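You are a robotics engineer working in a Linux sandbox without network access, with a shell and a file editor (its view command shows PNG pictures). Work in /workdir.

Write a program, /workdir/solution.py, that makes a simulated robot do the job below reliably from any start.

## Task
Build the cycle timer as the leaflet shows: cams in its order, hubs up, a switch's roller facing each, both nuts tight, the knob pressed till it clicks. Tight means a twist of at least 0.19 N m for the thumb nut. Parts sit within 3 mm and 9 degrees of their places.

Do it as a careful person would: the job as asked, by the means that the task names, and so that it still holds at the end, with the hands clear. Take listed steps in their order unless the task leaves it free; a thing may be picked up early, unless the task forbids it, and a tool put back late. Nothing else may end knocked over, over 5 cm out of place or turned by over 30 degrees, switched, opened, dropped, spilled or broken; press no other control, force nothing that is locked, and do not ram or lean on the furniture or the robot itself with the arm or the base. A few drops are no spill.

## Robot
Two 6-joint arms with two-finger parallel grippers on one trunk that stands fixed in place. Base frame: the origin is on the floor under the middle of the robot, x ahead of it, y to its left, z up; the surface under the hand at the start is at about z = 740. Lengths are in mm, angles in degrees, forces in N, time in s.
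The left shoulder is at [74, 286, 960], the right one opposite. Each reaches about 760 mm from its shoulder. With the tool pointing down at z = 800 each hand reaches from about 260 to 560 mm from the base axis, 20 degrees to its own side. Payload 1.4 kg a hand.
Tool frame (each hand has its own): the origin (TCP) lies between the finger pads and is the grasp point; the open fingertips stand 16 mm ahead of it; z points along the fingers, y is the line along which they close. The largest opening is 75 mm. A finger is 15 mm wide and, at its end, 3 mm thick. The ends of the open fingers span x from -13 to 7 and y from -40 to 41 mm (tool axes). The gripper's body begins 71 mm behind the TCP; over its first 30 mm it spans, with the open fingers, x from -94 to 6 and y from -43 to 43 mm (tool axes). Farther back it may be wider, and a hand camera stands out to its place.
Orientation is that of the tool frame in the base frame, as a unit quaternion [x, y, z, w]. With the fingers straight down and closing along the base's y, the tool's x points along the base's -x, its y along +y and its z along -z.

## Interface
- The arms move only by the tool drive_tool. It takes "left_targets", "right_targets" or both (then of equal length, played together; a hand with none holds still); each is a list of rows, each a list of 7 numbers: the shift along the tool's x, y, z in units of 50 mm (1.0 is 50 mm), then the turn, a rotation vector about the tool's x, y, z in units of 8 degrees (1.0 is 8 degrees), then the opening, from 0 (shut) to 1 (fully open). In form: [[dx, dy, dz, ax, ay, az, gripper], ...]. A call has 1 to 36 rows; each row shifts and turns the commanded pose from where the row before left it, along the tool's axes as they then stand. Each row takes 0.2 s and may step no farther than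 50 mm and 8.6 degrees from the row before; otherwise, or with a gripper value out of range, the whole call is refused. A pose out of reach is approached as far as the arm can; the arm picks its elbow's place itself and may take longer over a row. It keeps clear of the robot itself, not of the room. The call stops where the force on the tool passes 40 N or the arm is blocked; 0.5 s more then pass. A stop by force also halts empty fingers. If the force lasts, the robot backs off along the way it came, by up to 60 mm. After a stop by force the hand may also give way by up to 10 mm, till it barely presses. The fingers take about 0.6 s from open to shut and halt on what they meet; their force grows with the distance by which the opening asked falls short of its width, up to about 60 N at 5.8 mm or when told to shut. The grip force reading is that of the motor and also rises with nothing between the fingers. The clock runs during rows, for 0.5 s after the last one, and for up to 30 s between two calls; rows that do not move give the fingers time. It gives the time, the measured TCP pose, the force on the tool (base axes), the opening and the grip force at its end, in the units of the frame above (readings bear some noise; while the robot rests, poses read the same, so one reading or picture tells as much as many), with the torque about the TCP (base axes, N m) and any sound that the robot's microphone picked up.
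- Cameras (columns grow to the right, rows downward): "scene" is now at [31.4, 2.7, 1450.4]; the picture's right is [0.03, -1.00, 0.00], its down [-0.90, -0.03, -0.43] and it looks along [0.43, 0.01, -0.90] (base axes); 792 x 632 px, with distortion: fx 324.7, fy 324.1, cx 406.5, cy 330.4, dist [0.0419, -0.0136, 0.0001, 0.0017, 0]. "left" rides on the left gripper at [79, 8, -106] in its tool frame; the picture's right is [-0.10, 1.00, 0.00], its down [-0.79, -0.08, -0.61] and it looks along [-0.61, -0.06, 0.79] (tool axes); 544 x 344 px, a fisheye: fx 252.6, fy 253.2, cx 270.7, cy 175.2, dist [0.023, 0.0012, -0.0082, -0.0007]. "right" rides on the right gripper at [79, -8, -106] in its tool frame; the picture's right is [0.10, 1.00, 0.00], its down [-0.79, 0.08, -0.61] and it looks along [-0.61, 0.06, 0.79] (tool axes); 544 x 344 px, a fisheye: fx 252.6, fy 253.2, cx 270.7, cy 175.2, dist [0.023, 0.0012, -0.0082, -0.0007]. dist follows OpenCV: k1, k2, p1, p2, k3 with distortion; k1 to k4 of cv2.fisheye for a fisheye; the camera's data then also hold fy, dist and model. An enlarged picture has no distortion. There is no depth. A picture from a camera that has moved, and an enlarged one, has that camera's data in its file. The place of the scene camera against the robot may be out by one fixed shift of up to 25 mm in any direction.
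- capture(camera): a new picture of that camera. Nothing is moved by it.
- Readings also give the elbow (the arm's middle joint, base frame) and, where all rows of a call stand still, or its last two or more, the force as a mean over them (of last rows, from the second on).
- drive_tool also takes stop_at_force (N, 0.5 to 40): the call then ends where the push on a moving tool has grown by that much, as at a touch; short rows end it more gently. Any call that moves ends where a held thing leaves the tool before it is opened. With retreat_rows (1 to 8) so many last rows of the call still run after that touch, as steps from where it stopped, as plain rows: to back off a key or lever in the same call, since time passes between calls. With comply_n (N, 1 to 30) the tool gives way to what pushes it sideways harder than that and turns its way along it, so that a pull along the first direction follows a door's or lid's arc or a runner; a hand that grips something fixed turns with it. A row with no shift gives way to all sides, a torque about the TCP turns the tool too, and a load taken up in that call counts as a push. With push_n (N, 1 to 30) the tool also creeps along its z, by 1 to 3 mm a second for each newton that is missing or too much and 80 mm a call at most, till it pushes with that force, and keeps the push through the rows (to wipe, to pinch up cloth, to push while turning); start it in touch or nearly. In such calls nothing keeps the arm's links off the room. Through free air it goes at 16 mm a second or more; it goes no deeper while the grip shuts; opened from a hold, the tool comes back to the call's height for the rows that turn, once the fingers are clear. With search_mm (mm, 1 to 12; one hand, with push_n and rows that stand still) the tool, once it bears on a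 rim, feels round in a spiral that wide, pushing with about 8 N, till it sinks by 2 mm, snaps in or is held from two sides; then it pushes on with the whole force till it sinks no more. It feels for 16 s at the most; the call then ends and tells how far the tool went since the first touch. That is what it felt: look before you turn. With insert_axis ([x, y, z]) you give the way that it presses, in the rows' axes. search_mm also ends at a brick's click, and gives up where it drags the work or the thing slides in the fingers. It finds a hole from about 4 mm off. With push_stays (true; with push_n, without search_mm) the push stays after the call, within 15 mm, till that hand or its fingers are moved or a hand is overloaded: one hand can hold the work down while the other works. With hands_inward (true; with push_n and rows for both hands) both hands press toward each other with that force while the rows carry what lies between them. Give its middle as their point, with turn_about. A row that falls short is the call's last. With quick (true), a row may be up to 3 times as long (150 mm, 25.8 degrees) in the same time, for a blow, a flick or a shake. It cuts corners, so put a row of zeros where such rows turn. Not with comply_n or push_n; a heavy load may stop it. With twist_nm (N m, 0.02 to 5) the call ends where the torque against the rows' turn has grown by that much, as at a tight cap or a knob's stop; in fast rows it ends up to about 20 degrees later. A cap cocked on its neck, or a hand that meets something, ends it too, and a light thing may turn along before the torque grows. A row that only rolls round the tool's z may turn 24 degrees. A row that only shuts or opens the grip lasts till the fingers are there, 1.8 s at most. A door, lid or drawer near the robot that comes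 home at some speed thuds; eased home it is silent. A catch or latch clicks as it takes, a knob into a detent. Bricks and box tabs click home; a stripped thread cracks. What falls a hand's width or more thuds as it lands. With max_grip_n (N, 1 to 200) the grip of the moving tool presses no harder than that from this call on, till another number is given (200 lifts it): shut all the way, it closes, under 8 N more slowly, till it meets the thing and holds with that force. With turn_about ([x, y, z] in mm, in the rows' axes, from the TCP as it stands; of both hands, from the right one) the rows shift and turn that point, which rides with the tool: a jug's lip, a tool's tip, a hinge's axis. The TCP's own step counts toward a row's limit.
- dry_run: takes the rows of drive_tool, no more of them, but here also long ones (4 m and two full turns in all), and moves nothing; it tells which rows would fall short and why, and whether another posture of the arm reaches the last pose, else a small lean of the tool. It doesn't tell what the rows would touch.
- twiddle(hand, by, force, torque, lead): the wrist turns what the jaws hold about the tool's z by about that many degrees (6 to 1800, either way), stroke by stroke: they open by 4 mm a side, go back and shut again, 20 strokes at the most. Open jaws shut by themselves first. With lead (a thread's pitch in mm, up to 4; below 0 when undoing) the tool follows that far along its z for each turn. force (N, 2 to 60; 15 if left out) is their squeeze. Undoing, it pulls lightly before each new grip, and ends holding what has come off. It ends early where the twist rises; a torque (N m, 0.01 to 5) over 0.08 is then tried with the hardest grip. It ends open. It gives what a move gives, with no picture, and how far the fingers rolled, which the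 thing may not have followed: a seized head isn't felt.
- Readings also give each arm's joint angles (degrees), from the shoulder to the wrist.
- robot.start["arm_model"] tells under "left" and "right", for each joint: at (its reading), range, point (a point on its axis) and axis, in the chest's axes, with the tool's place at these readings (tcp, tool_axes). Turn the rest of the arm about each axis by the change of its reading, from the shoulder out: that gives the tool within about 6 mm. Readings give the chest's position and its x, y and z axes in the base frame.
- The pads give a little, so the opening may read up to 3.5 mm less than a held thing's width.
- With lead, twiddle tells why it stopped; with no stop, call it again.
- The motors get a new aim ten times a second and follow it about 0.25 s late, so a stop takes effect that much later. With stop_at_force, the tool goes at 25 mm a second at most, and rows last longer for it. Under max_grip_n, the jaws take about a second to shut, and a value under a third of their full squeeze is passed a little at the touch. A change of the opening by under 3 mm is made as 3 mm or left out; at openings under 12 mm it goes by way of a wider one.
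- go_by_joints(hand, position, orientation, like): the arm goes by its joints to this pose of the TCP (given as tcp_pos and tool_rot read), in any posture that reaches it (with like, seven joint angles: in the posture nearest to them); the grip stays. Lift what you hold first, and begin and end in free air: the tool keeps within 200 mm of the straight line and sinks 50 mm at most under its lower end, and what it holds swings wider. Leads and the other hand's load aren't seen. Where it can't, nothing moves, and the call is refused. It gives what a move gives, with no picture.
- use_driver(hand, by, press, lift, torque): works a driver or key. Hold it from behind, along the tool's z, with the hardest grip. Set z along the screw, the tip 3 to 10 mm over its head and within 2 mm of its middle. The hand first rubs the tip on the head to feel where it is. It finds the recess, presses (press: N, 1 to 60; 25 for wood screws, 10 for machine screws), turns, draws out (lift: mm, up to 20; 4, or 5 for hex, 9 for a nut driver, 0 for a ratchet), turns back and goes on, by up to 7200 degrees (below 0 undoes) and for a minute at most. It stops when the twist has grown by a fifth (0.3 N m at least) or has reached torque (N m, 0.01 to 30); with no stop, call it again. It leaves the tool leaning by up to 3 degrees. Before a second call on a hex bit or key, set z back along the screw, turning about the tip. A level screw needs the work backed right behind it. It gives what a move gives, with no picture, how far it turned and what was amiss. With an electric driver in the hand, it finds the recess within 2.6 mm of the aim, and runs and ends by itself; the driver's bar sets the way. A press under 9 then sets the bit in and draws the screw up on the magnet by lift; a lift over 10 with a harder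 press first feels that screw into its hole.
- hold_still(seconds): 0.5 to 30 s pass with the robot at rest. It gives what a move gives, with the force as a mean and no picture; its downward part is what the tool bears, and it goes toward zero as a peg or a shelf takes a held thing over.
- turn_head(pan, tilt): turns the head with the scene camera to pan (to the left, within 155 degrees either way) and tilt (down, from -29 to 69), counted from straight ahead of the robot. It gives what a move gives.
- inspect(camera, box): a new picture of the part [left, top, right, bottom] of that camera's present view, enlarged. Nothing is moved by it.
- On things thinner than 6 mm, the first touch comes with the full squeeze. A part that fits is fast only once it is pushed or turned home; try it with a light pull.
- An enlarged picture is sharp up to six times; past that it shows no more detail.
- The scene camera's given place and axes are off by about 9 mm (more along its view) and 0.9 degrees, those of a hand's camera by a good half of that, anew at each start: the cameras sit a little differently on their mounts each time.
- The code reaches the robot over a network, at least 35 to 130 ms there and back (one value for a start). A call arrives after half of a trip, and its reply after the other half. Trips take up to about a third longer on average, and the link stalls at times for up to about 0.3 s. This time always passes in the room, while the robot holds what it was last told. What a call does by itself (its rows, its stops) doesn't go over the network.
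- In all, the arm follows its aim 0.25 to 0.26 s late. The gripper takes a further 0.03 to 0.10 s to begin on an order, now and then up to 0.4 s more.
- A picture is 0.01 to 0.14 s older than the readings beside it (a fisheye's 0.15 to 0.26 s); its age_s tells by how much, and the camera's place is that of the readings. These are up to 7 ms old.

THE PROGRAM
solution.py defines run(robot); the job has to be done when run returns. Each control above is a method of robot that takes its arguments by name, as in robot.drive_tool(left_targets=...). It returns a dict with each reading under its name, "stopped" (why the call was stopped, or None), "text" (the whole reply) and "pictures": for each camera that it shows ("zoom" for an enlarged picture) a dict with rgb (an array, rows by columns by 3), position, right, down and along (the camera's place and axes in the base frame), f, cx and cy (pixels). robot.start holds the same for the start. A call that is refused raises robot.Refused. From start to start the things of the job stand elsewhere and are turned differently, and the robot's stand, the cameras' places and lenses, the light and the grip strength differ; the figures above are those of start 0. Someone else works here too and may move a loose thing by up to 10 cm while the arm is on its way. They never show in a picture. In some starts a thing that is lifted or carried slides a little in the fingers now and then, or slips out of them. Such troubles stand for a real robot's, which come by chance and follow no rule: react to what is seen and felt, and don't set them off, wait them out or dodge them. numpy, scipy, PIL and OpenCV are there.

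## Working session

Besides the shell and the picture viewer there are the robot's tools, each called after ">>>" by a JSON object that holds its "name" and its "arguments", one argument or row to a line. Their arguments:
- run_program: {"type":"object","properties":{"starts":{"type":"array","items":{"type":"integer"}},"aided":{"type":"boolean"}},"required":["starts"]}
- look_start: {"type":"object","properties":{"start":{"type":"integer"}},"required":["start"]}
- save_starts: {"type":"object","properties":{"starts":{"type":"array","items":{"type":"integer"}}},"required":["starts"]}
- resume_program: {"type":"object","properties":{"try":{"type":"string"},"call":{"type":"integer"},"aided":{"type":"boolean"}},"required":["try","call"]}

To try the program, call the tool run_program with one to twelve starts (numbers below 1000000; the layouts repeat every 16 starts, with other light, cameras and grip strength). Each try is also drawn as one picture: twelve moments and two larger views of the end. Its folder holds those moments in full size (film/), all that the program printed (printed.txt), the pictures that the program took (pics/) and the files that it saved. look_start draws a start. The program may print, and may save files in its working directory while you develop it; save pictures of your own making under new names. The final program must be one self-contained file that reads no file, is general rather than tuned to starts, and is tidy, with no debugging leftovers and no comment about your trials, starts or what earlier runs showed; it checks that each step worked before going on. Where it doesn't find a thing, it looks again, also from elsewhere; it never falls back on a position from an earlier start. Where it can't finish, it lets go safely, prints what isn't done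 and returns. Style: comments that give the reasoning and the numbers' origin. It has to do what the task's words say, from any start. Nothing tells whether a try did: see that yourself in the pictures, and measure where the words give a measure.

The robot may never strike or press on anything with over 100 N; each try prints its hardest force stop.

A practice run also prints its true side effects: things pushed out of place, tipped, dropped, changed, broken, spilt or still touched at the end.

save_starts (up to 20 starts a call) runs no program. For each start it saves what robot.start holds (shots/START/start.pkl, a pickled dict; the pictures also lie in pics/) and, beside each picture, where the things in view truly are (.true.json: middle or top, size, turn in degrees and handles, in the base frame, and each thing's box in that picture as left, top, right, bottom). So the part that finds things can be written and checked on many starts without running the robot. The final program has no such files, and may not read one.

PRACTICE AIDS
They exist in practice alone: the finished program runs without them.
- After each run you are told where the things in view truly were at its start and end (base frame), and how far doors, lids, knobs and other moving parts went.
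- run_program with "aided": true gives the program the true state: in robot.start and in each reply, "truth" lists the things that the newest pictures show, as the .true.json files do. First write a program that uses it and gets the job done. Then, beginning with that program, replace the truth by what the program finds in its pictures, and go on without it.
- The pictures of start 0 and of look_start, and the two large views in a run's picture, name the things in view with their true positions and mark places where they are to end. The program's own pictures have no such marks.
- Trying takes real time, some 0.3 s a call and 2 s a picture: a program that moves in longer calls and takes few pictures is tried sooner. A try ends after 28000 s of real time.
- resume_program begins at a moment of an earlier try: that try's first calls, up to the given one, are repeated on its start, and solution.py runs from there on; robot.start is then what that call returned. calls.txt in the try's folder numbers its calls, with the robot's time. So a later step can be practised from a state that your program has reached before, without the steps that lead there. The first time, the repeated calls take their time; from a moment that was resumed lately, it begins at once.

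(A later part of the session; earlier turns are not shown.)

>>> {"name": "run_program", "arguments": {
  "starts": [3,5,6,7,8,9,10,13],
  "aided": true
}}

```text
start 3: the program ran to its end; ended at 725 s after 479 calls; force stops 0; side effects: none; picture: runs/025_start3/film.png
truly, at the start (base frame, mm): timer frame middle [429.0, 178.0, 799.0], turned -68.0 degrees; ratchet wheel middle [277.0, 286.0, 744.0], turned -37.0 degrees; switch spacer middle [278.0, 184.0, 744.0], turned -61.0 degrees; blue cam middle [550.0, 257.0, 745.0], turned -129.0 degrees; micro switch middle [563.0, -141.0, 745.0], turned 6.0 degrees; green cam middle [548.0, 400.0, 745.0], turned 6.0 degrees; micro switch middle [503.0, -60.0, 745.0], turned -82.0 degrees; yellow cam middle [317.0, 370.0, 745.0], turned -89.0 degrees; micro switch middle [537.0, 177.0, 745.0], turned 54.0 degrees; red cam middle [404.0, 323.0, 745.0], turned 35.0 degrees; micro switch middle [312.0, -141.0, 745.0], turned 178.0 degrees; white cam middle [523.0, 479.0, 745.0], turned 77.0 degrees; micro switch middle [433.0, -117.0, 745.0], turned -43.0 degrees; top plate middle [587.0, 32.0, 753.0], turned -108.0 degrees; cycle dial middle [344.0, 559.0, 744.0], turned -99.0 degrees; thumb nut middle [330.0, -45.0, 748.0], turned -175.0 degrees
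truly, at the end (base frame, mm): timer frame middle [429.0, 178.0, 799.0], turned -68.0 degrees; ratchet wheel middle [277.0, 286.0, 744.0], turned -37.0 degrees; switch spacer middle [278.0, 184.0, 744.0], turned -61.0 degrees; blue cam middle [550.0, 257.0, 745.0], turned -129.0 degrees; micro switch middle [563.0, -141.0, 745.0], turned 6.0 degrees; green cam middle [548.0, 400.0, 745.0], turned 6.0 degrees; micro switch middle [503.0, -60.0, 745.0], turned -82.0 degrees; yellow cam middle [317.0, 370.0, 745.0], turned -89.0 degrees; micro switch middle [537.0, 177.0, 745.0], turned 54.0 degrees; red cam middle [404.0, 323.0, 745.0], turned 35.0 degrees; micro switch middle [312.0, -141.0, 745.0], turned 178.0 degrees; white cam middle [343.0, 85.0, 745.0], turned 39.0 degrees; micro switch middle [433.0, -117.0, 745.0], turned -43.0 degrees; top plate middle [587.0, 32.0, 753.0], turned -108.0 degrees; cycle dial middle [344.0, 559.0, 744.0], turned -99.0 degrees; thumb nut middle [456.0, 28.0, 748.0], turned -124.0 degrees
The cycle timer is built.
steps left 0 sim 725 real 1321 cpu 78

start 5: the program crashed; ended at 347 s after 215 calls; force stops 0; side effects: none; picture: runs/025_start5/film.png
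truly, at the start (base frame, mm): timer frame middle [467.0, 150.0, 799.0], turned -93.0 degrees; ratchet wheel middle [317.0, 209.0, 744.0], turned -92.0 degrees; switch spacer middle [395.0, -40.0, 744.0], turned -167.0 degrees; blue cam middle [332.0, 297.0, 745.0], turned -86.0 degrees; micro switch middle [366.0, 47.0, 745.0], turned 149.0 degrees; green cam middle [597.0, 302.0, 745.0], turned -93.0 degrees; micro switch middle [501.0, -235.0, 745.0], turned 121.0 degrees; yellow cam middle [434.0, 444.0, 745.0], turned -51.0 degrees; micro switch middle [389.0, -191.0, 745.0], turned -173.0 degrees; red cam middle [613.0, 112.0, 745.0], turned -62.0 degrees; micro switch middle [260.0, -127.0, 745.0], turned -72.0 degrees; white cam middle [652.0, 385.0, 745.0], turned -83.0 degrees; micro switch middle [310.0, -55.0, 745.0], turned -70.0 degrees; top plate middle [524.0, -59.0, 753.0], turned -107.0 degrees; cycle dial middle [449.0, 529.0, 744.0], turned -85.0 degrees; thumb nut middle [608.0, 203.0, 748.0], turned 152.0 degrees
truly, at the end (base frame, mm): timer frame middle [467.0, 150.0, 799.0], turned -93.0 degrees; ratchet wheel middle [317.0, 209.0, 744.0], turned -92.0 degrees; switch spacer middle [395.0, -40.0, 744.0], turned -167.0 degrees; blue cam middle [332.0, 297.0, 745.0], turned -86.0 degrees; micro switch middle [366.0, 47.0, 745.0], turned 149.0 degrees; green cam middle [597.0, 302.0, 745.0], turned -93.0 degrees; micro switch middle [501.0, -235.0, 745.0], turned 121.0 degrees; yellow cam middle [434.0, 444.0, 745.0], turned -50.0 degrees; micro switch middle [389.0, -191.0, 745.0], turned -173.0 degrees; red cam middle [613.0, 112.0, 745.0], turned -62.0 degrees; micro switch middle [260.0, -127.0, 745.0], turned -72.0 degrees; white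 cam middle [470.0, 313.0, 745.0], turned -100.0 degrees; micro switch middle [310.0, -55.0, 745.0], turned -70.0 degrees; top plate middle [524.0, -59.0, 753.0], turned -107.0 degrees; cycle dial middle [449.0, 529.0, 744.0], turned -85.0 degrees; thumb nut middle [608.0, 203.0, 748.0], turned 152.0 degrees
steps left 17 sim 347 real 674 cpu 50
Traceback (most recent call last):
  File "solution.py", line 2722, in build
    dbg('RECOVER', name); arm = self.fetch(name, seat); dbg('RECOVERED', name); self.put_down(arm); break
                                ~~~~~~~~~~^^^^^^^^^^^^
  File "solution.py", line 2318, in fetch
    raise Trouble(f'the {name} could not be picked up')
<run_path>.Trouble: the white cam could not be picked up

During handling of the above exception, another exception occurred:

Traceback (most recent call last):
  File "solution.py", line 2611, in run
    builder.build()
    ~~~~~~~~~~~~~^^
  File "solution.py", line 2724, in build
    dbg('TROUBLE', t, '' if isinstance(t, Trouble) else traceback.format_exc()[-500:]); dbg_checkpoint(self, '_%d' % DBG.n); self.recover(seat)
                                                                                        ~~~~~~~~~~~~~~^^^^^^^^^^^^^^^^^^^^^
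  File "solution.py", line 2656, in dbg_checkpoint
    pickle.dump(st, open('ck%02d%s.pkl' % (17 - len(b.steps), label), 'wb'))
    ~~~~~~~~~~~^^^^^^^^^^^^^^^^^^^^^^^^^^^^^^^^^^^^^^^^^^^^^^^^^^^^^^^^^^^^^
AttributeError: Can't get local object 'build.<locals>.<lambda>'

start 6: the program ran to its end; ended at 617 s after 352 calls; force stops 0; side effects: none; picture: runs/025_start6/film.png
truly, at the start (base frame, mm): timer frame middle [377.0, 137.0, 799.0], turned -85.0 degrees; ratchet wheel middle [430.0, 297.0, 744.0], turned 82.0 degrees; switch spacer middle [575.0, -140.0, 744.0], turned -37.0 degrees; blue cam middle [387.0, 424.0, 745.0], turned -51.0 degrees; micro switch middle [403.0, -12.0, 745.0], turned -61.0 degrees; green cam middle [280.0, 158.0, 745.0], turned 47.0 degrees; micro switch middle [312.0, -131.0, 745.0], turned 58.0 degrees; yellow cam middle [281.0, 249.0, 745.0], turned -86.0 degrees; micro switch middle [322.0, -42.0, 745.0], turned -160.0 degrees; red cam middle [536.0, 157.0, 745.0], turned 137.0 degrees; micro switch middle [236.0, -105.0, 745.0], turned -74.0 degrees; white cam middle [472.0, 386.0, 745.0], turned -68.0 degrees; micro switch middle [365.0, -266.0, 745.0], turned 45.0 degrees; top plate middle [479.0, -39.0, 753.0], turned -81.0 degrees; cycle dial middle [357.0, 516.0, 744.0], turned -128.0 degrees; thumb nut middle [472.0, 135.0, 748.0], turned -97.0 degrees
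truly, at the end (base frame, mm): timer frame middle [377.0, 137.0, 799.0], turned -85.0 degrees; ratchet wheel middle [430.0, 297.0, 744.0], turned 82.0 degrees; switch spacer middle [575.0, -140.0, 744.0], turned -37.0 degrees; blue cam middle [387.0, 424.0, 745.0], turned -51.0 degrees; micro switch middle [403.0, -12.0, 745.0], turned -61.0 degrees; green cam middle [280.0, 158.0, 745.0], turned 47.0 degrees; micro switch middle [312.0, -131.0, 745.0], turned 58.0 degrees; yellow cam middle [281.0, 249.0, 745.0], turned -86.0 degrees; micro switch middle [322.0, -42.0, 745.0], turned -160.0 degrees; red cam middle [536.0, 157.0, 745.0], turned 137.0 degrees; micro switch middle [236.0, -105.0, 745.0], turned -74.0 degrees; white cam middle [265.0, 64.0, 745.0], turned -40.0 degrees; micro switch middle [365.0, -266.0, 745.0], turned 45.0 degrees; top plate middle [479.0, -39.0, 753.0], turned -81.0 degrees; cycle dial middle [357.0, 516.0, 744.0], turned -128.0 degrees; thumb nut middle [472.0, 135.0, 748.0], turned -97.0 degrees
The cycle timer is built.
steps left 0 sim 616 real 1133 cpu 78

start 7: the program crashed; ended at 344 s after 208 calls; force stops 1, the hardest at 40 N; side effects: none; picture: runs/025_start7/film.png
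truly, at the start (base frame, mm): timer frame middle [416.0, 198.0, 799.0], turned -83.0 degrees; ratchet wheel middle [297.0, 318.0, 744.0], turned -87.0 degrees; switch spacer middle [544.0, -171.0, 744.0], turned 9.0 degrees; blue cam middle [413.0, 450.0, 745.0], turned -83.0 degrees; micro switch middle [628.0, -102.0, 745.0], turned 149.0 degrees; green cam middle [520.0, 170.0, 745.0], turned 67.0 degrees; micro switch middle [225.0, -164.0, 745.0], turned 96.0 degrees; yellow cam middle [567.0, 386.0, 745.0], turned -98.0 degrees; micro switch middle [363.0, -215.0, 745.0], turned -91.0 degrees; red cam middle [516.0, 267.0, 745.0], turned -58.0 degrees; micro switch middle [265.0, 89.0, 745.0], turned -67.0 degrees; white cam middle [437.0, 38.0, 745.0], turned -55.0 degrees; micro switch middle [428.0, -67.0, 745.0], turned 101.0 degrees; top plate middle [498.0, -74.0, 753.0], turned -89.0 degrees; cycle dial middle [498.0, 413.0, 744.0], turned -102.0 degrees; thumb nut middle [356.0, 66.0, 748.0], turned -32.0 degrees
truly, at the end (base frame, mm): timer frame middle [416.0, 198.0, 799.0], turned -83.0 degrees; ratchet wheel middle [297.0, 318.0, 744.0], turned -87.0 degrees; switch spacer middle [544.0, -171.0, 744.0], turned 9.0 degrees; blue cam middle [413.0, 450.0, 745.0], turned -83.0 degrees; micro switch middle [628.0, -102.0, 745.0], turned 149.0 degrees; green cam middle [520.0, 170.0, 745.0], turned 67.0 degrees; micro switch middle [225.0, -164.0, 745.0], turned 96.0 degrees; yellow cam middle [567.0, 386.0, 745.0], turned -98.0 degrees; micro switch middle [363.0, -215.0, 745.0], turned -91.0 degrees; red cam middle [516.0, 267.0, 745.0], turned -58.0 degrees; micro switch middle [265.0, 89.0, 745.0], turned -67.0 degrees; white cam middle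 [296.0, 199.0, 745.0], turned 139.0 degrees; micro switch middle [428.0, -67.0, 745.0], turned 101.0 degrees; top plate middle [498.0, -74.0, 753.0], turned -89.0 degrees; cycle dial middle [498.0, 413.0, 744.0], turned -102.0 degrees; thumb nut middle [356.0, 66.0, 748.0], turned -32.0 degrees
steps left 17 sim 344 real 654 cpu 49
Traceback (most recent call last):
  File "solution.py", line 2722, in build
    dbg('RECOVER', name); arm = self.fetch(name, seat); dbg('RECOVERED', name); self.put_down(arm); break
                                ~~~~~~~~~~^^^^^^^^^^^^
  File "solution.py", line 2314, in fetch
    if seen is not None and self.pick(arm, thing, grasp, seen):
                            ~~~~~~~~~^^^^^^^^^^^^^^^^^^^^^^^^^
  File "solution.py", line 2343, in pick
    arm.set_opening(0.)
    ~~~~~~~~~~~~~~~^^^^
  File "solution.py", line 1813, in set_opening
    self.drive([self.aim] * 2, max_grip_n=force)
    ~~~~~~~~~~^^^^^^^^^^^^^^^^^^^^^^^^^^^^^^^^^^
  File "solution.py", line 1708, in drive
    raise Trouble(f'the {self.side} arm was stopped: {reply["stopped"]}')
<run_path>.Trouble: the left arm was stopped: stopped in row 1 (left hand): the force on the tool passed its limit at 40 N (the readings are from after the stop); the commanded pose is now the measured one

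During handling of the above exception, another exception occurred:

Traceback (most recent call last):
  File "solution.py", line 2611, in run
    builder.build()
    ~~~~~~~~~~~~~^^
  File "solution.py", line 2724, in build
    dbg('TROUBLE', t, '' if isinstance(t, Trouble) else traceback.format_exc()[-500:]); dbg_checkpoint(self, '_%d' % DBG.n); self.recover(seat)
                                                                                        ~~~~~~~~~~~~~~^^^^^^^^^^^^^^^^^^^^^
  File "solution.py", line 2656, in dbg_checkpoint
    pickle.dump(st, open('ck%02d%s.pkl' % (17 - len(b.steps), label), 'wb'))
    ~~~~~~~~~~~^^^^^^^^^^^^^^^^^^^^^^^^^^^^^^^^^^^^^^^^^^^^^^^^^^^^^^^^^^^^^
AttributeError: Can't get local object 'build.<locals>.<lambda>'

start 8: the program ran to its end; ended at 639 s after 332 calls; force stops 0; side effects: none; picture: runs/025_start8/film.png
truly, at the start (base frame, mm): timer frame middle [406.0, 170.0, 799.0], turned -96.0 degrees; ratchet wheel middle [268.0, 216.0, 744.0], turned 25.0 degrees; switch spacer middle [208.0, -168.0, 744.0], turned 75.0 degrees; blue cam middle [548.0, 407.0, 745.0], turned -173.0 degrees; micro switch middle [395.0, 36.0, 745.0], turned -139.0 degrees; green cam middle [529.0, 328.0, 745.0], turned 63.0 degrees; micro switch middle [337.0, -113.0, 745.0], turned 121.0 degrees; yellow cam middle [324.0, 461.0, 745.0], turned -90.0 degrees; micro switch middle [330.0, -194.0, 745.0], turned 13.0 degrees; red cam middle [288.0, 38.0, 745.0], turned 57.0 degrees; micro switch middle [213.0, 47.0, 745.0], turned -135.0 degrees; white cam middle [523.0, 76.0, 745.0], turned -96.0 degrees; micro switch middle [399.0, -228.0, 745.0], turned -142.0 degrees; top plate middle [491.0, -59.0,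 753.0], turned -96.0 degrees; cycle dial middle [451.0, 369.0, 744.0], turned -132.0 degrees; thumb nut middle [544.0, 132.0, 748.0], turned 101.0 degrees
truly, at the end (base frame, mm): timer frame middle [406.0, 170.0, 799.0], turned -96.0 degrees; ratchet wheel middle [268.0, 216.0, 744.0], turned 25.0 degrees; switch spacer middle [208.0, -168.0, 744.0], turned 75.0 degrees; blue cam middle [548.0, 407.0, 745.0], turned -173.0 degrees; micro switch middle [395.0, 36.0, 745.0], turned -139.0 degrees; green cam middle [529.0, 328.0, 745.0], turned 63.0 degrees; micro switch middle [337.0, -113.0, 745.0], turned 121.0 degrees; yellow cam middle [324.0, 461.0, 745.0], turned -90.0 degrees; micro switch middle [330.0, -194.0, 745.0], turned 13.0 degrees; red cam middle [295.0, 315.0, 745.0], turned 80.0 degrees; micro switch middle [213.0, 47.0, 745.0], turned -135.0 degrees; white cam middle [523.0, 76.0, 745.0], turned -96.0 degrees; micro switch middle [399.0, -228.0, 745.0], turned -142.0 degrees; top plate middle [491.0, -59.0, 753.0], turned -96.0 degrees; cycle dial middle [451.0, 369.0, 744.0], turned -132.0 degrees; thumb nut middle [544.0, 132.0, 748.0], turned 101.0 degrees
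The cycle timer is built.
steps left 0 sim 639 real 1129 cpu 71

start 9: the program crashed; ended at 103 s after 58 calls; force stops 2, the hardest at 40 N; side effects: none; picture: runs/025_start9/film.png
truly, at the start (base frame, mm): timer frame middle [421.0, 165.0, 799.0], turned -93.0 degrees; ratchet wheel middle [539.0, 106.0, 744.0], turned 13.0 degrees; switch spacer middle [301.0, -192.0, 744.0], turned 171.0 degrees; blue cam middle [459.0, 410.0, 745.0], turned -77.0 degrees; micro switch middle [522.0, 196.0, 745.0], turned -14.0 degrees; green cam middle [549.0, 301.0, 745.0], turned -102.0 degrees; micro switch middle [288.0, 220.0, 745.0], turned -92.0 degrees; yellow cam middle [360.0, 438.0, 745.0], turned -78.0 degrees; micro switch middle [308.0, 88.0, 745.0], turned 39.0 degrees; red cam middle [396.0, 305.0, 745.0], turned 153.0 degrees; micro switch middle [380.0, -205.0, 745.0], turned -9.0 degrees; white cam middle [468.0, 340.0, 745.0], turned 83.0 degrees; micro switch middle [567.0, -205.0, 745.0], turned -164.0 degrees; top plate middle [478.0, -85.0, 753.0], turned -132.0 degrees; cycle dial middle [334.0, 542.0, 744.0], turned -136.0 degrees; thumb nut middle [231.0, 74.0, 748.0], turned -114.0 degrees
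truly, at the end (base frame, mm): timer frame middle [421.0, 165.0, 799.0], turned -93.0 degrees; ratchet wheel middle [539.0, 106.0, 744.0], turned 13.0 degrees; switch spacer middle [301.0, -192.0, 744.0], turned 171.0 degrees; blue cam middle [459.0, 410.0, 745.0], turned -77.0 degrees; micro switch middle [522.0, 196.0, 745.0], turned -14.0 degrees; green cam middle [549.0, 301.0, 745.0], turned -102.0 degrees; micro switch middle [234.0, 265.0, 745.0], turned -95.0 degrees; yellow cam middle [360.0, 438.0, 745.0], turned -78.0 degrees; micro switch middle [308.0, 88.0, 745.0], turned 39.0 degrees; red cam middle [396.0, 305.0, 745.0], turned 153.0 degrees; micro switch middle [380.0, -205.0, 745.0], turned -9.0 degrees; white cam middle [468.0, 340.0, 745.0], turned 83.0 degrees; micro switch middle [567.0, -205.0, 745.0], turned -164.0 degrees; top plate middle [478.0, -85.0, 753.0], turned -132.0 degrees; cycle dial middle [334.0, 542.0, 744.0], turned -136.0 degrees; thumb nut middle [231.0, 74.0, 748.0], turned -114.0 degrees
steps left 17 sim 103 real 225 cpu 33
Traceback (most recent call last):
  File "solution.py", line 2722, in build
    dbg('RECOVER', name); arm = self.fetch(name, seat); dbg('RECOVERED', name); self.put_down(arm); break
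                                ~~~~~~~~~~^^^^^^^^^^^^
  File "solution.py", line 2314, in fetch
    if seen is not None and self.pick(arm, thing, grasp, seen):
                            ~~~~~~~~~^^^^^^^^^^^^^^^^^^^^^^^^^
  File "solution.py", line 2343, in pick
    arm.set_opening(0.)
    ~~~~~~~~~~~~~~~^^^^
  File "solution.py", line 1813, in set_opening
    self.drive([self.aim] * 2, max_grip_n=force)
    ~~~~~~~~~~^^^^^^^^^^^^^^^^^^^^^^^^^^^^^^^^^^
  File "solution.py", line 1708, in drive
    raise Trouble(f'the {self.side} arm was stopped: {reply["stopped"]}')
<run_path>.Trouble: the left arm was stopped: stopped in row 1 (left hand): the force on the tool passed its limit at 40 N (the readings are from after the stop); the commanded pose is now the measured one

During handling of the above exception, another exception occurred:

Traceback (most recent call last):
  File "solution.py", line 2611, in run
    builder.build()
    ~~~~~~~~~~~~~^^
  File "solution.py", line 2724, in build
    dbg('TROUBLE', t, '' if isinstance(t, Trouble) else traceback.format_exc()[-500:]); dbg_checkpoint(self, '_%d' % DBG.n); self.recover(seat)
                                                                                        ~~~~~~~~~~~~~~^^^^^^^^^^^^^^^^^^^^^
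  File "solution.py", line 2656, in dbg_checkpoint
    pickle.dump(st, open('ck%02d%s.pkl' % (17 - len(b.steps), label), 'wb'))
    ~~~~~~~~~~~^^^^^^^^^^^^^^^^^^^^^^^^^^^^^^^^^^^^^^^^^^^^^^^^^^^^^^^^^^^^^
AttributeError: Can't get local object 'build.<locals>.<lambda>'

start 10: the program ran to its end; ended at 625 s after 386 calls; force stops 0; side effects: none; picture: runs/025_start10/film.png
truly, at the start (base frame, mm): timer frame middle [485.0, 150.0, 799.0], turned -88.0 degrees; ratchet wheel middle [518.0, 416.0, 744.0], turned -119.0 degrees; switch spacer middle [495.0, -168.0, 744.0], turned -93.0 degrees; blue cam middle [418.0, 369.0, 745.0], turned -72.0 degrees; micro switch middle [574.0, 98.0, 745.0], turned 163.0 degrees; green cam middle [432.0, 271.0, 745.0], turned 94.0 degrees; micro switch middle [301.0, -53.0, 745.0], turned 172.0 degrees; yellow cam middle [252.0, 324.0, 745.0], turned -43.0 degrees; micro switch middle [399.0, -85.0, 745.0], turned 117.0 degrees; red cam middle [381.0, 102.0, 745.0], turned 70.0 degrees; micro switch middle [293.0, 103.0, 745.0], turned 161.0 degrees; white cam middle [390.0, 193.0, 745.0], turned -121.0 degrees; micro switch middle [348.0, -225.0, 745.0], turned -70.0 degrees; top plate middle [570.0, -53.0, 753.0], turned -60.0 degrees; cycle dial middle [309.0, 507.0, 744.0], turned -140.0 degrees; thumb nut middle [269.0, 21.0, 748.0], turned -162.0 degrees
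truly, at the end (base frame, mm): timer frame middle [485.0, 150.0, 799.0], turned -88.0 degrees; ratchet wheel middle [518.0, 416.0, 744.0], turned -119.0 degrees; switch spacer middle [495.0, -168.0, 744.0], turned -93.0 degrees; blue cam middle [418.0, 369.0, 745.0], turned -72.0 degrees; micro switch middle [574.0, 98.0, 745.0], turned 163.0 degrees; green cam middle [432.0, 271.0, 745.0], turned 94.0 degrees; micro switch middle [301.0, -53.0, 745.0], turned 172.0 degrees; yellow cam middle [252.0, 324.0, 745.0], turned -43.0 degrees; micro switch middle [399.0, -85.0, 745.0], turned 117.0 degrees; red cam middle [381.0, 102.0, 745.0], turned 70.0 degrees; micro switch middle [538.0, 304.0, 745.0], turned 80.0 degrees; white cam middle [390.0, 193.0, 745.0], turned -121.0 degrees; micro switch middle [348.0, -225.0, 745.0], turned -70.0 degrees; top plate middle [570.0, -53.0, 753.0], turned -60.0 degrees; cycle dial middle [309.0, 507.0, 744.0], turned -140.0 degrees; thumb nut middle [269.0, 21.0, 748.0], turned -162.0 degrees
The cycle timer is built.
steps left 0 sim 624 real 1161 cpu 62

start 13: the program ran to its end; ended at 659 s after 412 calls; force stops 0; side effects: none; picture: runs/025_start13/film.png
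truly, at the start (base frame, mm): timer frame middle [415.0, 206.0, 799.0], turned -177.0 degrees; ratchet wheel middle [223.0, 223.0, 744.0], turned -35.0 degrees; switch spacer middle [206.0, -117.0, 744.0], turned -147.0 degrees; blue cam middle [367.0, 397.0, 745.0], turned -34.0 degrees; micro switch middle [370.0, -155.0, 745.0], turned -148.0 degrees; green cam middle [450.0, 62.0, 745.0], turned -27.0 degrees; micro switch middle [248.0, 4.0, 745.0], turned -1.0 degrees; yellow cam middle [251.0, 309.0, 745.0], turned -75.0 degrees; micro switch middle [344.0, 93.0, 745.0], turned -82.0 degrees; red cam middle [398.0, 302.0, 745.0], turned 165.0 degrees; micro switch middle [329.0, -40.0, 745.0], turned -161.0 degrees; white cam middle [273.0, 125.0, 745.0], turned -125.0 degrees; micro switch middle [338.0, -227.0, 745.0], turned -106.0 degrees; top plate middle [463.0, -63.0, 753.0], turned -95.0 degrees; cycle dial middle [424.0, 492.0, 744.0], turned -104.0 degrees; thumb nut middle [188.0, 43.0, 748.0], turned -4.0 degrees
truly, at the end (base frame, mm): timer frame middle [415.0, 206.0, 799.0], turned -177.0 degrees; ratchet wheel middle [223.0, 223.0, 744.0], turned -35.0 degrees; switch spacer middle [206.0, -117.0, 744.0], turned -147.0 degrees; blue cam middle [367.0, 397.0, 745.0], turned -34.0 degrees; micro switch middle [370.0, -155.0, 745.0], turned -148.0 degrees; green cam middle [450.0, 62.0, 745.0], turned -27.0 degrees; micro switch middle [248.0, 4.0, 745.0], turned -1.0 degrees; yellow cam middle [299.0, 311.0, 745.0], turned -60.0 degrees; micro switch middle [344.0, 93.0, 745.0], turned -82.0 degrees; red cam middle [398.0, 302.0, 745.0], turned 165.0 degrees; micro switch middle [329.0, -40.0, 745.0], turned -161.0 degrees; white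 cam middle [273.0, 125.0, 745.0], turned -125.0 degrees; micro switch middle [338.0, -227.0, 745.0], turned -106.0 degrees; top plate middle [463.0, -63.0, 753.0], turned -95.0 degrees; cycle dial middle [424.0, 492.0, 744.0], turned -104.0 degrees; thumb nut middle [188.0, 43.0, 748.0], turned -4.0 degrees
The cycle timer is built.
steps left 0 sim 659 real 1216 cpu 64
```

```bash
cd /workdir; ls; ls runs | tail -12; wc -l src/*.py; cat dev/x6.py
```

```text
build.py
dev
pics
runs
shots
solution.py
src
src_024
start0
024_start58
024_start61
024_start62
024_start63
025_start10
025_start13
025_start3
025_start5
025_start6
025_start7
025_start8
025_start9
   161 src/p1_geometry.py
   333 src/p2_vision.py
   457 src/p3_parts.py
   253 src/p4_map.py
   367 src/p5_plan.py
   279 src/p6_arm.py
   334 src/p7_eyes.py
   435 src/p8_job.py
  2619 total
RNG = np.random.default_rng()
class Tipped(Exception): pass
KEY = {'dial': 'cycle dial', 'spacer': 'switch spacer', 'switch': 'micro switch'}
_call = dbg_call
def dbg_call(control, arguments, reply):
    _call(control, arguments, reply)
    if reply.get('pictures'): DBG.truth = reply.get('truth', [])
_mf = Eyes.measure_fallen
def measure_fallen(self, arm, thing):
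    at = self.world.place(thing)[:2, 3]; seen = _mf(self, arm, thing)
    dbg('JUDGED', thing.name, None if seen is None else 'lie %.0f rest %.0f lean %.0f' % (tilt_of(thing.kind.lie), thing.rest, tilt_of(thing.stance)), at.round(),
        'TRUTH', [(t['centre'], t['tilt']) for t in DBG.truth if t['name'] == KEY.get(thing.name, thing.name) and norm(np.array(t['centre'][:2]) - at) < 60])
    return seen
Eyes.measure_fallen = measure_fallen
def upset(self, thing, seat, balance):
    k = thing.kind; f = k.upright.lies[-1]; p = copy(k)
    p.upright = SimpleNamespace(shape=SimpleNamespace(points=apply(f.lie, k.upright.shape.points)), lies=[p])
    p.lie, p.balance, thing.kind = k.lie @ inv(f.lie), balance, p
    def put_down(arm, spot=None):
        Builder.put_down(self, arm, spot)
        if not thing.mapped: raise Tipped
    self.put_down = put_down
    try: self.fetch(thing.name, seat)
    except Tipped: pass
    finally:
        del self.put_down; thing.kind = k
def build(self):
    self.prepare(); dbg_checkpoint(self)
    seats = dict(self.steps[::-1]); w = self.world
    names = [RNG.choice([c + ' cam' for c in CAM_LOBES] + ['white cam', 'switch', 'switch', 'switch']), RNG.choice(['thumb nut', 'knob']), RNG.choice(['ratchet wheel', 'ratchet wheel', 'dial', 'dial', 'spacer'])]
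    for name in names:
        c = [t for t in World.named(w, name) if t.mapped]
        if not c or DBG.time > 480: continue
        thing = min(c, key=lambda t: norm(w.place(t)[:2, 3] - (330, 200))); w.named = lambda n: [thing]; seat = seats[name]
        try:
            dbg('UPSET', name); upset(self, thing, seat, thing.kind.lies[-1].balance)
            if name in ('thumb nut', 'knob') and RNG.random() < .7:
                self.eyes.find(thing); dbg('UPSET again', tilt_of(thing.kind.lie)); upset(self, thing, seat, 25)
        except MISHAPS as t:
            dbg('TROUBLE', t, '' if isinstance(t, Trouble) else traceback.format_exc()[-500:]); self.recover(seat)
        for attempt in range(2):
            try:
                dbg('RECOVER', name); arm = self.fetch(name, seat); dbg('RECOVERED', name); self.put_down(arm); break
            except MISHAPS as t:
                dbg('TROUBLE', t, '' if isinstance(t, Trouble) else traceback.format_exc()[-500:]); dbg_checkpoint(self, '_%d' % DBG.n); self.recover(seat)
                if 'not found' in str(t): thing.seat = shift(z=-500); break
                if DBG.time > 600: break
    self.steps = []
Builder.build = build
```

```bash
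cd /workdir; cat src/p8_job.py
```

```text
# ---------------------------------------------------------------------------- the job

# The twist at which a nut counts as tight, as it is read: the 0.19 N m asked for, up to
# 0.08 of the wrist's own friction, and a margin.
TIGHT = .34
FIRM = .4       # what is aimed at; much above it the hardest grip slips
SNUG = .13      # more than a free nut ever reads; the lighter grip slips at about 0.2


class Builder:
    def __init__(self, robot):
        self.link, self.world = Link(robot), World()
        self.arms = {side: Arm(self.link, self.world, side) for side in SIDE}
        self.eyes = Eyes(self.link, self.world, self.arms)
        self.steps = None       # those of the leaflet that are still to do

    def prepare(self):
        self.stand_back()
        self.eyes.sight_platform()
        cams = self.eyes.read_leaflet()
        self.eyes.survey()
        if not self.world.frame.mapped:
            raise Trouble('the frame was not found')
        self.eyes.search(lambda: not self.eyes.missing())
        self.steps = seats_in_order(cams)

    def build(self):
        if dbg_restore(self) is None:  # DEV
            self.prepare()  # DEV
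        # FINAL self.prepare()
        while self.steps:
            dbg_checkpoint(self)  # DEV
            self.do_step(*self.steps[0])
            self.steps.pop(0)

    def do_step(self, name, seat):
        self.link.sounds = ''
        for attempts_left in range(7, -1, -1):
            try:
                if attempts_left < 7:
                    self.recover(seat)
                if seat.thing is None:
                    self.fit(self.fetch(name, seat), seat)
                return self.finish(seat)
            except MISHAPS as trouble:
                print(f'At the {name}: {trouble}')
                dbg('TROUBLE', trouble, '' if isinstance(trouble, Trouble) else traceback.format_exc())  # DEV
                if not attempts_left:
                    raise

    def recover(self, seat):
        """Gets the hands empty and clear, to go on with a step afresh."""
        for arm in self.arms.values():
            if not arm.parked:
                arm.confirm_aim()
                arm.set_opening(arm.opening)        # gives a slipping part time to fall
                if arm.has_lost_load() or not arm.load:
                    self.let_go(arm, seat)
                if not self.rise(arm):      # the fingers have hold of something that is fast
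                    self.let_go(arm, seat)
                    self.rise(arm)
                if arm.load:
                    self.put_down(arm)
        frame = self.world.frame
        if frame.last_seen is not None:
            self.stand_back()
            self.eyes.find_frame(frame.last_seen, 110.)
            frame.last_seen = None

    def stand_back(self):
        for arm in self.arms.values():
            arm.park()

    def leave_off(self):
        """Ends with the hands empty and clear, as far as that can be done."""
        for _ in range(3):
            try:
                if self.steps:
                    self.recover(self.steps[0][1])
                return self.stand_back()
            except MISHAPS as trouble:
                print('While clearing the hands:', trouble)

    def let_go(self, arm, seat):
        """Opens the fingers. A part that they had over its seat may well be on it now."""
        thing, arm.load = arm.load, None
        if thing:
            thing.lose(arm.tool, falling=True)
            if thing.target is not None and norm((arm.tool - self.world.place(self.world.frame))[:2, 3]) < 110:
                seat.thing, thing.seat = thing, thing.target
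            dbg_look(self, arm)  # DEV
        if arm.opening < arm.read('width'):
            arm.set_opening(opening_for(arm.read('width'), PLAY_AT_SEAT))

    def rise(self, arm):
        """Straight up out of whatever the hand is in; tells whether it came free."""
        frame, tool = self.world.place(self.world.frame), arm.tool
        near_frame = norm((tool - frame)[:2, 3]) < 130
        height = frame[2, 3] + SHAFT_TOP + 40 if near_frame else self.world.table + HOVER + 12
        for z in np.arange(tool[2, 3], height - 3, 18.) + 18:
            goal = shift(z=min(z, height) - tool[2, 3]) @ tool
            if joint_margin(self.world.joints(arm.side, goal)) < -1:
                break       # no higher at this reach; the way on will lead inward
            arm.glide(goal)
            if arm.tool[2, 3] < goal[2, 3] - 9:
                arm.glide(arm.tool)
                return False
        return True

    # Getting hold of a part.

    def fetch(self, name, seat):
        """Gets a part of that name into a hand that can fit it; gives the arm."""
        for _ in range(12):
            loose = [thing for thing in self.world.named(name) if thing.seat is None]
            for thing in loose:
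                if not thing.mapped and (thing.last_seen is not None or not any(t.mapped for t in loose)):
                    self.eyes.find(thing)
            legs = [(plan(self.world, thing, seat), thing) for thing in loose if thing.mapped]
            leg, thing = min(legs, key=lambda option: option[0][0] if option[0] else np.inf)
            if not leg:
                self.drag(thing)
                continue
            _, side, grasp, spot = leg
            dbg('plan', name, side, 'cost %.1f' % leg[0], grasp.yaw, grasp.tilt, self.world.place(thing)[:2, 3], None if spot is None else spot[:2, 3])  # DEV
            was_calibrated = self.arms[side].calibrated
            arm = self.eyes.ready(side)
            arm.opening = opening_for(grasp.width, PLAY_AT_PICK)
            seen = self.hover(arm, thing, grasp.T) if was_calibrated else None
            if seen is not None and self.pick(arm, thing, grasp, seen):
                if spot is None and thing.kind is thing.kind.upright:
                    return arm
                self.put_down(arm, spot)
        raise Trouble(f'the {name} could not be picked up')

    def hover(self, arm, thing, tool):
        """Where the part is seen from over the tool's pose; None if the plan has to be made anew."""
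        kind, planned = thing.kind, self.world.place(thing)
        arm.travel(arm.joints_for(shift(z=HOVER) @ planned @ tool))
        seen = (self.eyes.measure_fallen if thing.has_fallen else self.eyes.measure)(arm, thing)
        if seen is None:
            thing.lose(planned)
            return None
        if not kind.repeats:
            seen = seen @ pose(rz(yaw_of(inv(seen) @ planned)))
        change = untwist(inv(planned) @ seen)
        if thing.kind is not kind or norm(change[:3]) > 12 or norm(change[3:]) > 7:
            return None
        return pose(rz(change[5]) @ planned[:3, :3], seen[:3, 3])

    def pick(self, arm, thing, grasp, seen):
        """Grips and lifts the part; tells whether it came along."""
        goal = seen @ grasp.T
        arm.glide(shift(z=10) @ goal)
        arm.poise(goal, 6.)
        arm.stroke(6.5, 0. if thing.rest else 1.)       # a light touch finds the table's height
        held = inv(arm.tool) @ seen
        dbg('pick off', untwist(inv(goal) @ arm.tool))  # DEV
        arm.set_opening(0.)
        dbg('grip', arm.read('width'), grasp.width, arm.read('grasp_force'))  # DEV
        if not -5 < arm.read('width') - grasp.width < 3:
            arm.set_opening(opening_for(grasp.width, PLAY_AT_PICK))
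            arm.glide(shift(z=HOVER) @ goal)
            return False
        held[1, 3] = inv(grasp.T)[1, 3]     # the fingers have centred it
        arm.load, arm.held = thing, held
        thing.mapped, thing.target, thing.stance = False, None, pose()
        arm.glide(shift(z=HOVER) @ goal)
        self.eyes.measure_load(arm, just_taken=True)
        return True

    def drag(self, thing):
        """Slides a part to a better place under the shut fingertips."""
        dragging = plan_dragging(self.world, thing)
        if not dragging:
            thing.lose(self.world.place(thing))     # it may have been mistaken
            raise Trouble(f'the {thing.name} is out of reach')
        side, touch, way = dragging
        dbg('drag', thing.name, side, self.world.place(thing)[:2, 3], way, 'tilt %.0f' % (180 - tilt_of(touch)))  # DEV
        arm = self.eyes.ready(side)
        arm.opening = AJAR
        seen = self.hover(arm, thing, touch)
        if seen is not None:
            arm.set_opening(0.)
            arm.glide(shift(z=10) @ seen @ touch)
            arm.poise(seen @ touch, 6.)
            arm.stroke(9., .7)
            arm.drag(way, 5.)
            dbg('dragged', arm.tool[:3, 3], arm.read('force'))  # DEV
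            dbg_look(self, arm)  # DEV
            thing.lose(shift(*.7 * way) @ seen, falling=thing.has_fallen or thing.rest > 0)
            arm.glide(shift(z=25) @ arm.tool)

    def put_down(self, arm, spot=None):
        thing, width = arm.load, arm.read('width')
        spot = nearest_spot(self.world, arm) if spot is None else spot
        goal = spot @ inv(arm.held)
        goal = shift(z=max(0, self.world.table - tips_of(goal, width))) @ goal
        dbg('put down', thing.name, spot[:3, 3], 'tilt %.0f' % tilt_of(spot @ thing.kind.lie), self.world.joints(arm.side, goal).round())  # DEV
        arm.travel(arm.joints_for(shift(z=HOVER) @ goal))
        arm.glide(shift(z=-2) @ goal, step=3., may_stop=True)
        self.world.put(thing, arm.tool @ arm.held, (3, 3, 3))
        if tilt_of(spot) > 5:
            thing.lose(spot, falling=True)
        arm.load = None
        arm.set_opening(opening_for(width, PLAY_AT_PICK))
        arm.glide(shift(z=HOVER) @ goal)

    # Fitting it.

    def choose_turn(self, arm, seat):
        """The best of the part's right poses for the way it is held, and the height over
        that at which to let go."""
        world, options = self.world, []
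        obstacles = world.obstacles()
        for turn in seat_turns(arm.load.kind):
            target = seat.pose @ pose(rz(turn))
            tool = world.place(world.frame) @ target @ inv(arm.held)
            cost, short = seat_cost(obstacles, tool, arm.read('width'), seat.slides, SLACK)
            options.append((cost + reach_cost(world, arm.side, tool, seat.rise, SLACK), turn, short, target))
        cost, _, short, target = min(options)
        dbg('turn cost', cost, 'short', short)  # DEV
        if not np.isfinite(cost):
            raise Trouble(f'the {arm.load.name} is held so that it cannot be fitted')
        return target, short

    def sight(self, arm):
        """Looks at the held part and the frame from one pose, so that the readings' errors
        cancel; gives the frame's pose."""
        self.eyes.measure_load(arm)
        seen = self.eyes.measure(arm, self.world.frame)
        if seen is None:
            self.world.frame.last_seen = self.world.place(self.world.frame)
            raise Trouble('the frame is not where it was')
        return seen

    def fit(self, arm, seat):
        """Puts the held part over its shaft, pins or stud and lets it go there."""
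        thing = arm.load
        target, short = self.choose_turn(arm, seat)
        frame, thing.target = self.world.place(self.world.frame), target

        def at(height, aside=(0., 0.)):
            """The tool's pose with the part that far over its seat."""
            return frame @ shift(*aside, height) @ target @ inv(arm.held)

        def part(q):
            """The part's pose in the frame's axes."""
            return inv(frame) @ self.world.tool(arm.side, q) @ arm.held

        def depth():
            return seat.entry - part(arm.q)[2, 3]
        entry = seat.entry - seat.pose[2, 3]
        arm.travel(arm.joints_for(at(entry + 22)))
        frame = self.sight(arm)
        bias = np.zeros(2)
        for offset in ((0, 0), (0, 0), (-1.6, 0), (1.6, 0), (0, 1.4), (0, -1.4)):
            aside = bias + (rz(yaw_of(inv(frame) @ arm.tool)) @ (*offset, 0))[:2]
            arm.glide(at(entry + 9, aside))
            for look in range(6):
                arm.poise(at(entry - 1.5, aside), 8.)
                frame = self.sight(arm)
                ahead = part(arm.q + arm.shoulder_turn(arm.q, 1.5 - depth()))
                miss = norm((apply(ahead, seat.holes) - apply(target, seat.holes))[:, :2] - aside, axis=1).max()
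                dbg('miss %.2f' % miss, untwist(inv(target) @ ahead), 'height %.1f' % -depth())  # DEV
                if miss < .8 + .15 * look:
                    break
            arm.stroke(8 - depth(), .4)
            frame = self.sight(arm)
            dbg('CONTACT', thing.name, untwist(inv(target) @ part(arm.q)), 'depth %.1f' % depth(), 'cam', (inv(frame @ target) @ arm.tool @ self.world.mounts[arm.side])[:2, 3], offset)  # DEV
            if depth() < seat.sure:
                # A sighting errs mostly along the line of sight. A part that is held up is truly
                # at depth 0, so the depth at which it is seen tells by how much.
                ray = part(arm.q)[:3, 3] - apply(inv(frame) @ arm.tool, EYE)
                bias = np.clip(depth(), -3, 3) * ray[:2] / -ray[2]
                arm.wiggle(at(entry - 6, bias), 4.)
                frame = self.sight(arm)
                dbg('WIGGLED', thing.name, untwist(inv(target) @ part(arm.q)), 'depth %.1f' % depth())  # DEV
            if depth() > seat.sure:
                break
        else:
            raise Trouble(f'the {thing.name} did not go on')
        if seat.slides:
            arm.glide(at(short - 2), step=8., may_stop=True, stop_at_force=20)
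            dbg('slid', untwist(inv(target) @ part(arm.q)), 'short', short, arm.read('force'))  # DEV
            if entry - depth() > short + 8:
                raise Trouble(f'the {thing.name} stuck on its way down')
        arm.load, seat.thing, thing.seat = None, thing, target
        arm.set_opening(opening_for(arm.read('width'), PLAY_AT_SEAT))
        arm.glide(at(entry + 22))

    def finish(self, seat):
        """Makes sure of a part that was let go on its seat, and fastens it if it is to be."""
        thing = seat.thing
        arm = next((arm for arm in self.arms.values() if not arm.parked), None)
        height = self.height_of(arm, seat)[0] if arm else None
        for roll in (0, 80, -80):       # it may be hidden from where the hand is
            if height is None:
                height = self.height_of(self.eyes.overlook(thing, roll), seat)[0]
        if height is None:
            seat.thing = None
            thing.lose(self.world.place(thing), falling=True)
            raise Trouble(f'the {thing.name} is not on its seat')
        if thing.name == 'thumb nut':
            self.screw_down(seat)
        elif thing.name == 'knob':
            self.press_home(seat)
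        elif height > 3:
            raise Trouble(f'the {thing.name} stands {height:.0f} mm over its seat')
        elif thing.name == 'top plate':
            self.world.frame.kind = CLOSED_FRAME

    def height_of(self, arm, seat):
        """How far over its seat a part is seen (None if it is not), and the frame as seen."""
        world, thing = self.world, seat.thing
        view = arm.look(apply(world.place(world.frame), corners_of(world.frame, 5)))
        frame = self.eyes.measure(arm, world.frame, view)
        if frame is None:
            return None, None
        home = inv(world.camera(view)) @ frame @ thing.target
        screens = self.eyes.screens(view, thing)
        fits = [fit_shape(thing.kind.shape, home @ shift(z=z), view, screens, (.5, .5, 3, 1.5, 1.5, 4), 2.)
                for z in np.arange(0, min(seat.entry - seat.pose[2, 3], 15), 1.5)]
        fit = max(fits, key=lambda fit: fit.score)
        if .2 < fit.score < .55:
            fit = nudge(thing.kind.shape, fit, view, screens, (.5, .5, 3, 1.5, 1.5, 4), (.8, .8, 1, 1, 1, 2))
        height = (inv(home) @ fit.T)[2, 3]
        dbg_fit('seat ' + thing.name, view, thing.kind.shape, fit, screens, untwist(inv(home) @ fit.T), np.array([f.score for f in fits]))  # DEV
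        if fit.score < thing.kind.least_score or height < -3:
            return None, frame
        # Under 2 mm it is the fit's own error, except for the parts that are yet to go down.
        thing.seat = thing.target @ shift(z=height if height > 2 or not seat.slides else 0.)
        return height, frame

    def watch(self, arm, seat):
        """The height of a part that is being fastened, and its pose as this arm sees it."""
        height, frame = self.height_of(arm, seat)
        if height is None:
            raise Trouble(f'the {seat.thing.name} was lost from sight')
        return height, frame @ seat.thing.seat

    # The nuts.

    def screw_down(self, seat):
        """Runs a nut down its stud, stroke by stroke, and tightens it."""
        nut = seat.thing
        side, grip, first, last = plan_turning(self.world, nut)
        dbg('turning', side, first, last, rotvec(grip))  # DEV
        arm, wide = self.eyes.ready(side), opening_for(2 * nut.kind.radius, PLAY_AT_NUT)
        arm.opening = wide
        arm.travel(arm.joints_for(shift(z=15) @ self.world.place(nut) @ pose(rz(first)) @ grip))
        height, axis = self.watch(arm, seat)
        arm.glide(axis @ pose(rz(first)) @ grip, step=8.)
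        # The thread's pitch is 1 mm; three turns more are allowed for it to catch.
        for _ in range(int(360 * (height + 3) / (first - last)) + 2):
            self.grip_nut(arm, nut, 30.)
            # On a nut that has come home the fingers slip and walk off it, so near its seat
            # (the height is seen to 2 mm at worst) the stroke is made in short pieces.
            piece = first - last if height > 1.8 + (first - last) / 360 else 29.
            yaw, home = first, False
            while yaw > last and not home:
                arm.orbit(axis @ shift(z=-1), grip, yaw, max(last, yaw - piece))
                yaw, home = max(last, yaw - piece), arm.read('ft_torque')[2] > SNUG
                dbg('turned', first - yaw, untwist(inv(axis @ pose(rz(yaw)) @ grip) @ arm.tool), arm.read('ft_torque'))  # DEV
            arm.set_opening(wide)
            arm.confirm_aim()
            arm.orbit(axis, grip, yaw, first)
            height, axis = self.watch(arm, seat)
            if height < 3 and (home or height < -1.5) and self.wring(arm, nut, axis, grip, first):
                self.rise(arm)
                return
        raise Trouble('a thumb nut did not come tight')

    def grip_nut(self, arm, nut, force):
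        arm.set_opening(0., force)
        if not -5 < arm.read('width') - 2 * nut.kind.radius < 3:
            raise Trouble('the fingers missed a thumb nut')

    def wring(self, arm, nut, axis, grip, first):
        """Turns on in small steps with the hardest grip; tells whether the nut came tight."""
        arm.settle(arm.joints_for(axis @ pose(rz(first)) @ grip))
        self.grip_nut(arm, nut, 200.)
        yaw, torques, most = first, [0.], 0.
        while most < FIRM and first - yaw < 32:
            step = 2. if most < .7 * FIRM else 1.3
            arm.orbit(axis, grip, yaw, yaw - step)
            yaw -= step
            torques.append(arm.read('ft_torque')[2])
            most = max(most, np.mean(torques[-2:]))     # one reading is off by some 0.03
            dbg('wring', first - yaw, arm.read('ft_torque'), arm.read('force'), arm.read('grasp_force'), 'J6', arm.q[5], arm.aim[5] - arm.q[5], untwist(inv(axis @ pose(rz(yaw)) @ grip) @ arm.tool)[:3])  # DEV
        arm.set_opening(opening_for(2 * nut.kind.radius, PLAY_AT_NUT))
        return most >= TIGHT

    # The knob.

    def press_home(self, seat):
        """Presses the knob with the shut fingertips, harder and harder, till it clicks."""
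        knob = seat.thing
        side, goal = plan_pressing(self.world, knob)
        arm, grip = self.eyes.ready(side), inv(self.world.place(knob)) @ goal
        arm.opening = AJAR
        arm.travel(arm.joints_for(shift(z=16) @ goal))
        _, at = self.watch(arm, seat)
        arm.set_opening(0.)
        arm.poise(at @ grip, 6.)
        arm.stroke(6.5, .7)
        touch = arm.q
        for force in range(6, 35, 4):       # push fits take up to 25 N; the robot stops at 40
            last = self.has_clicked()       # one step more makes sure that it is right down
            going = arm.bear_down(touch, force)
            dbg('press', force, arm.read('force'), untwist(inv(at) @ arm.tool @ inv(grip)))  # DEV
            if last or not going or arm.read('force')[2] > 31:
                break
        arm.bear_down(touch, 0.)
        arm.glide(shift(z=16) @ at @ grip)
        arm.set_opening(AJAR)
        if not self.has_clicked():
            raise Trouble('the knob did not click')

    def has_clicked(self):
        return 'snap' in self.link.sounds or 'click' in self.link.sounds


def run(robot):
    builder = Builder(robot)
    try:
        builder.build()
        print('The cycle timer is built.')
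    except MISHAPS as trouble:
        left = ', '.join(name for name, _ in builder.steps) if builder.steps else 'all of it'
        print(f'Stopped, because {trouble}. Not done: {left}.')
    finally:
        dbg('LEAVING', traceback.format_exc()[-1500:])  # DEV
        builder.leave_off()
        dbg_end(builder)  # DEV
```

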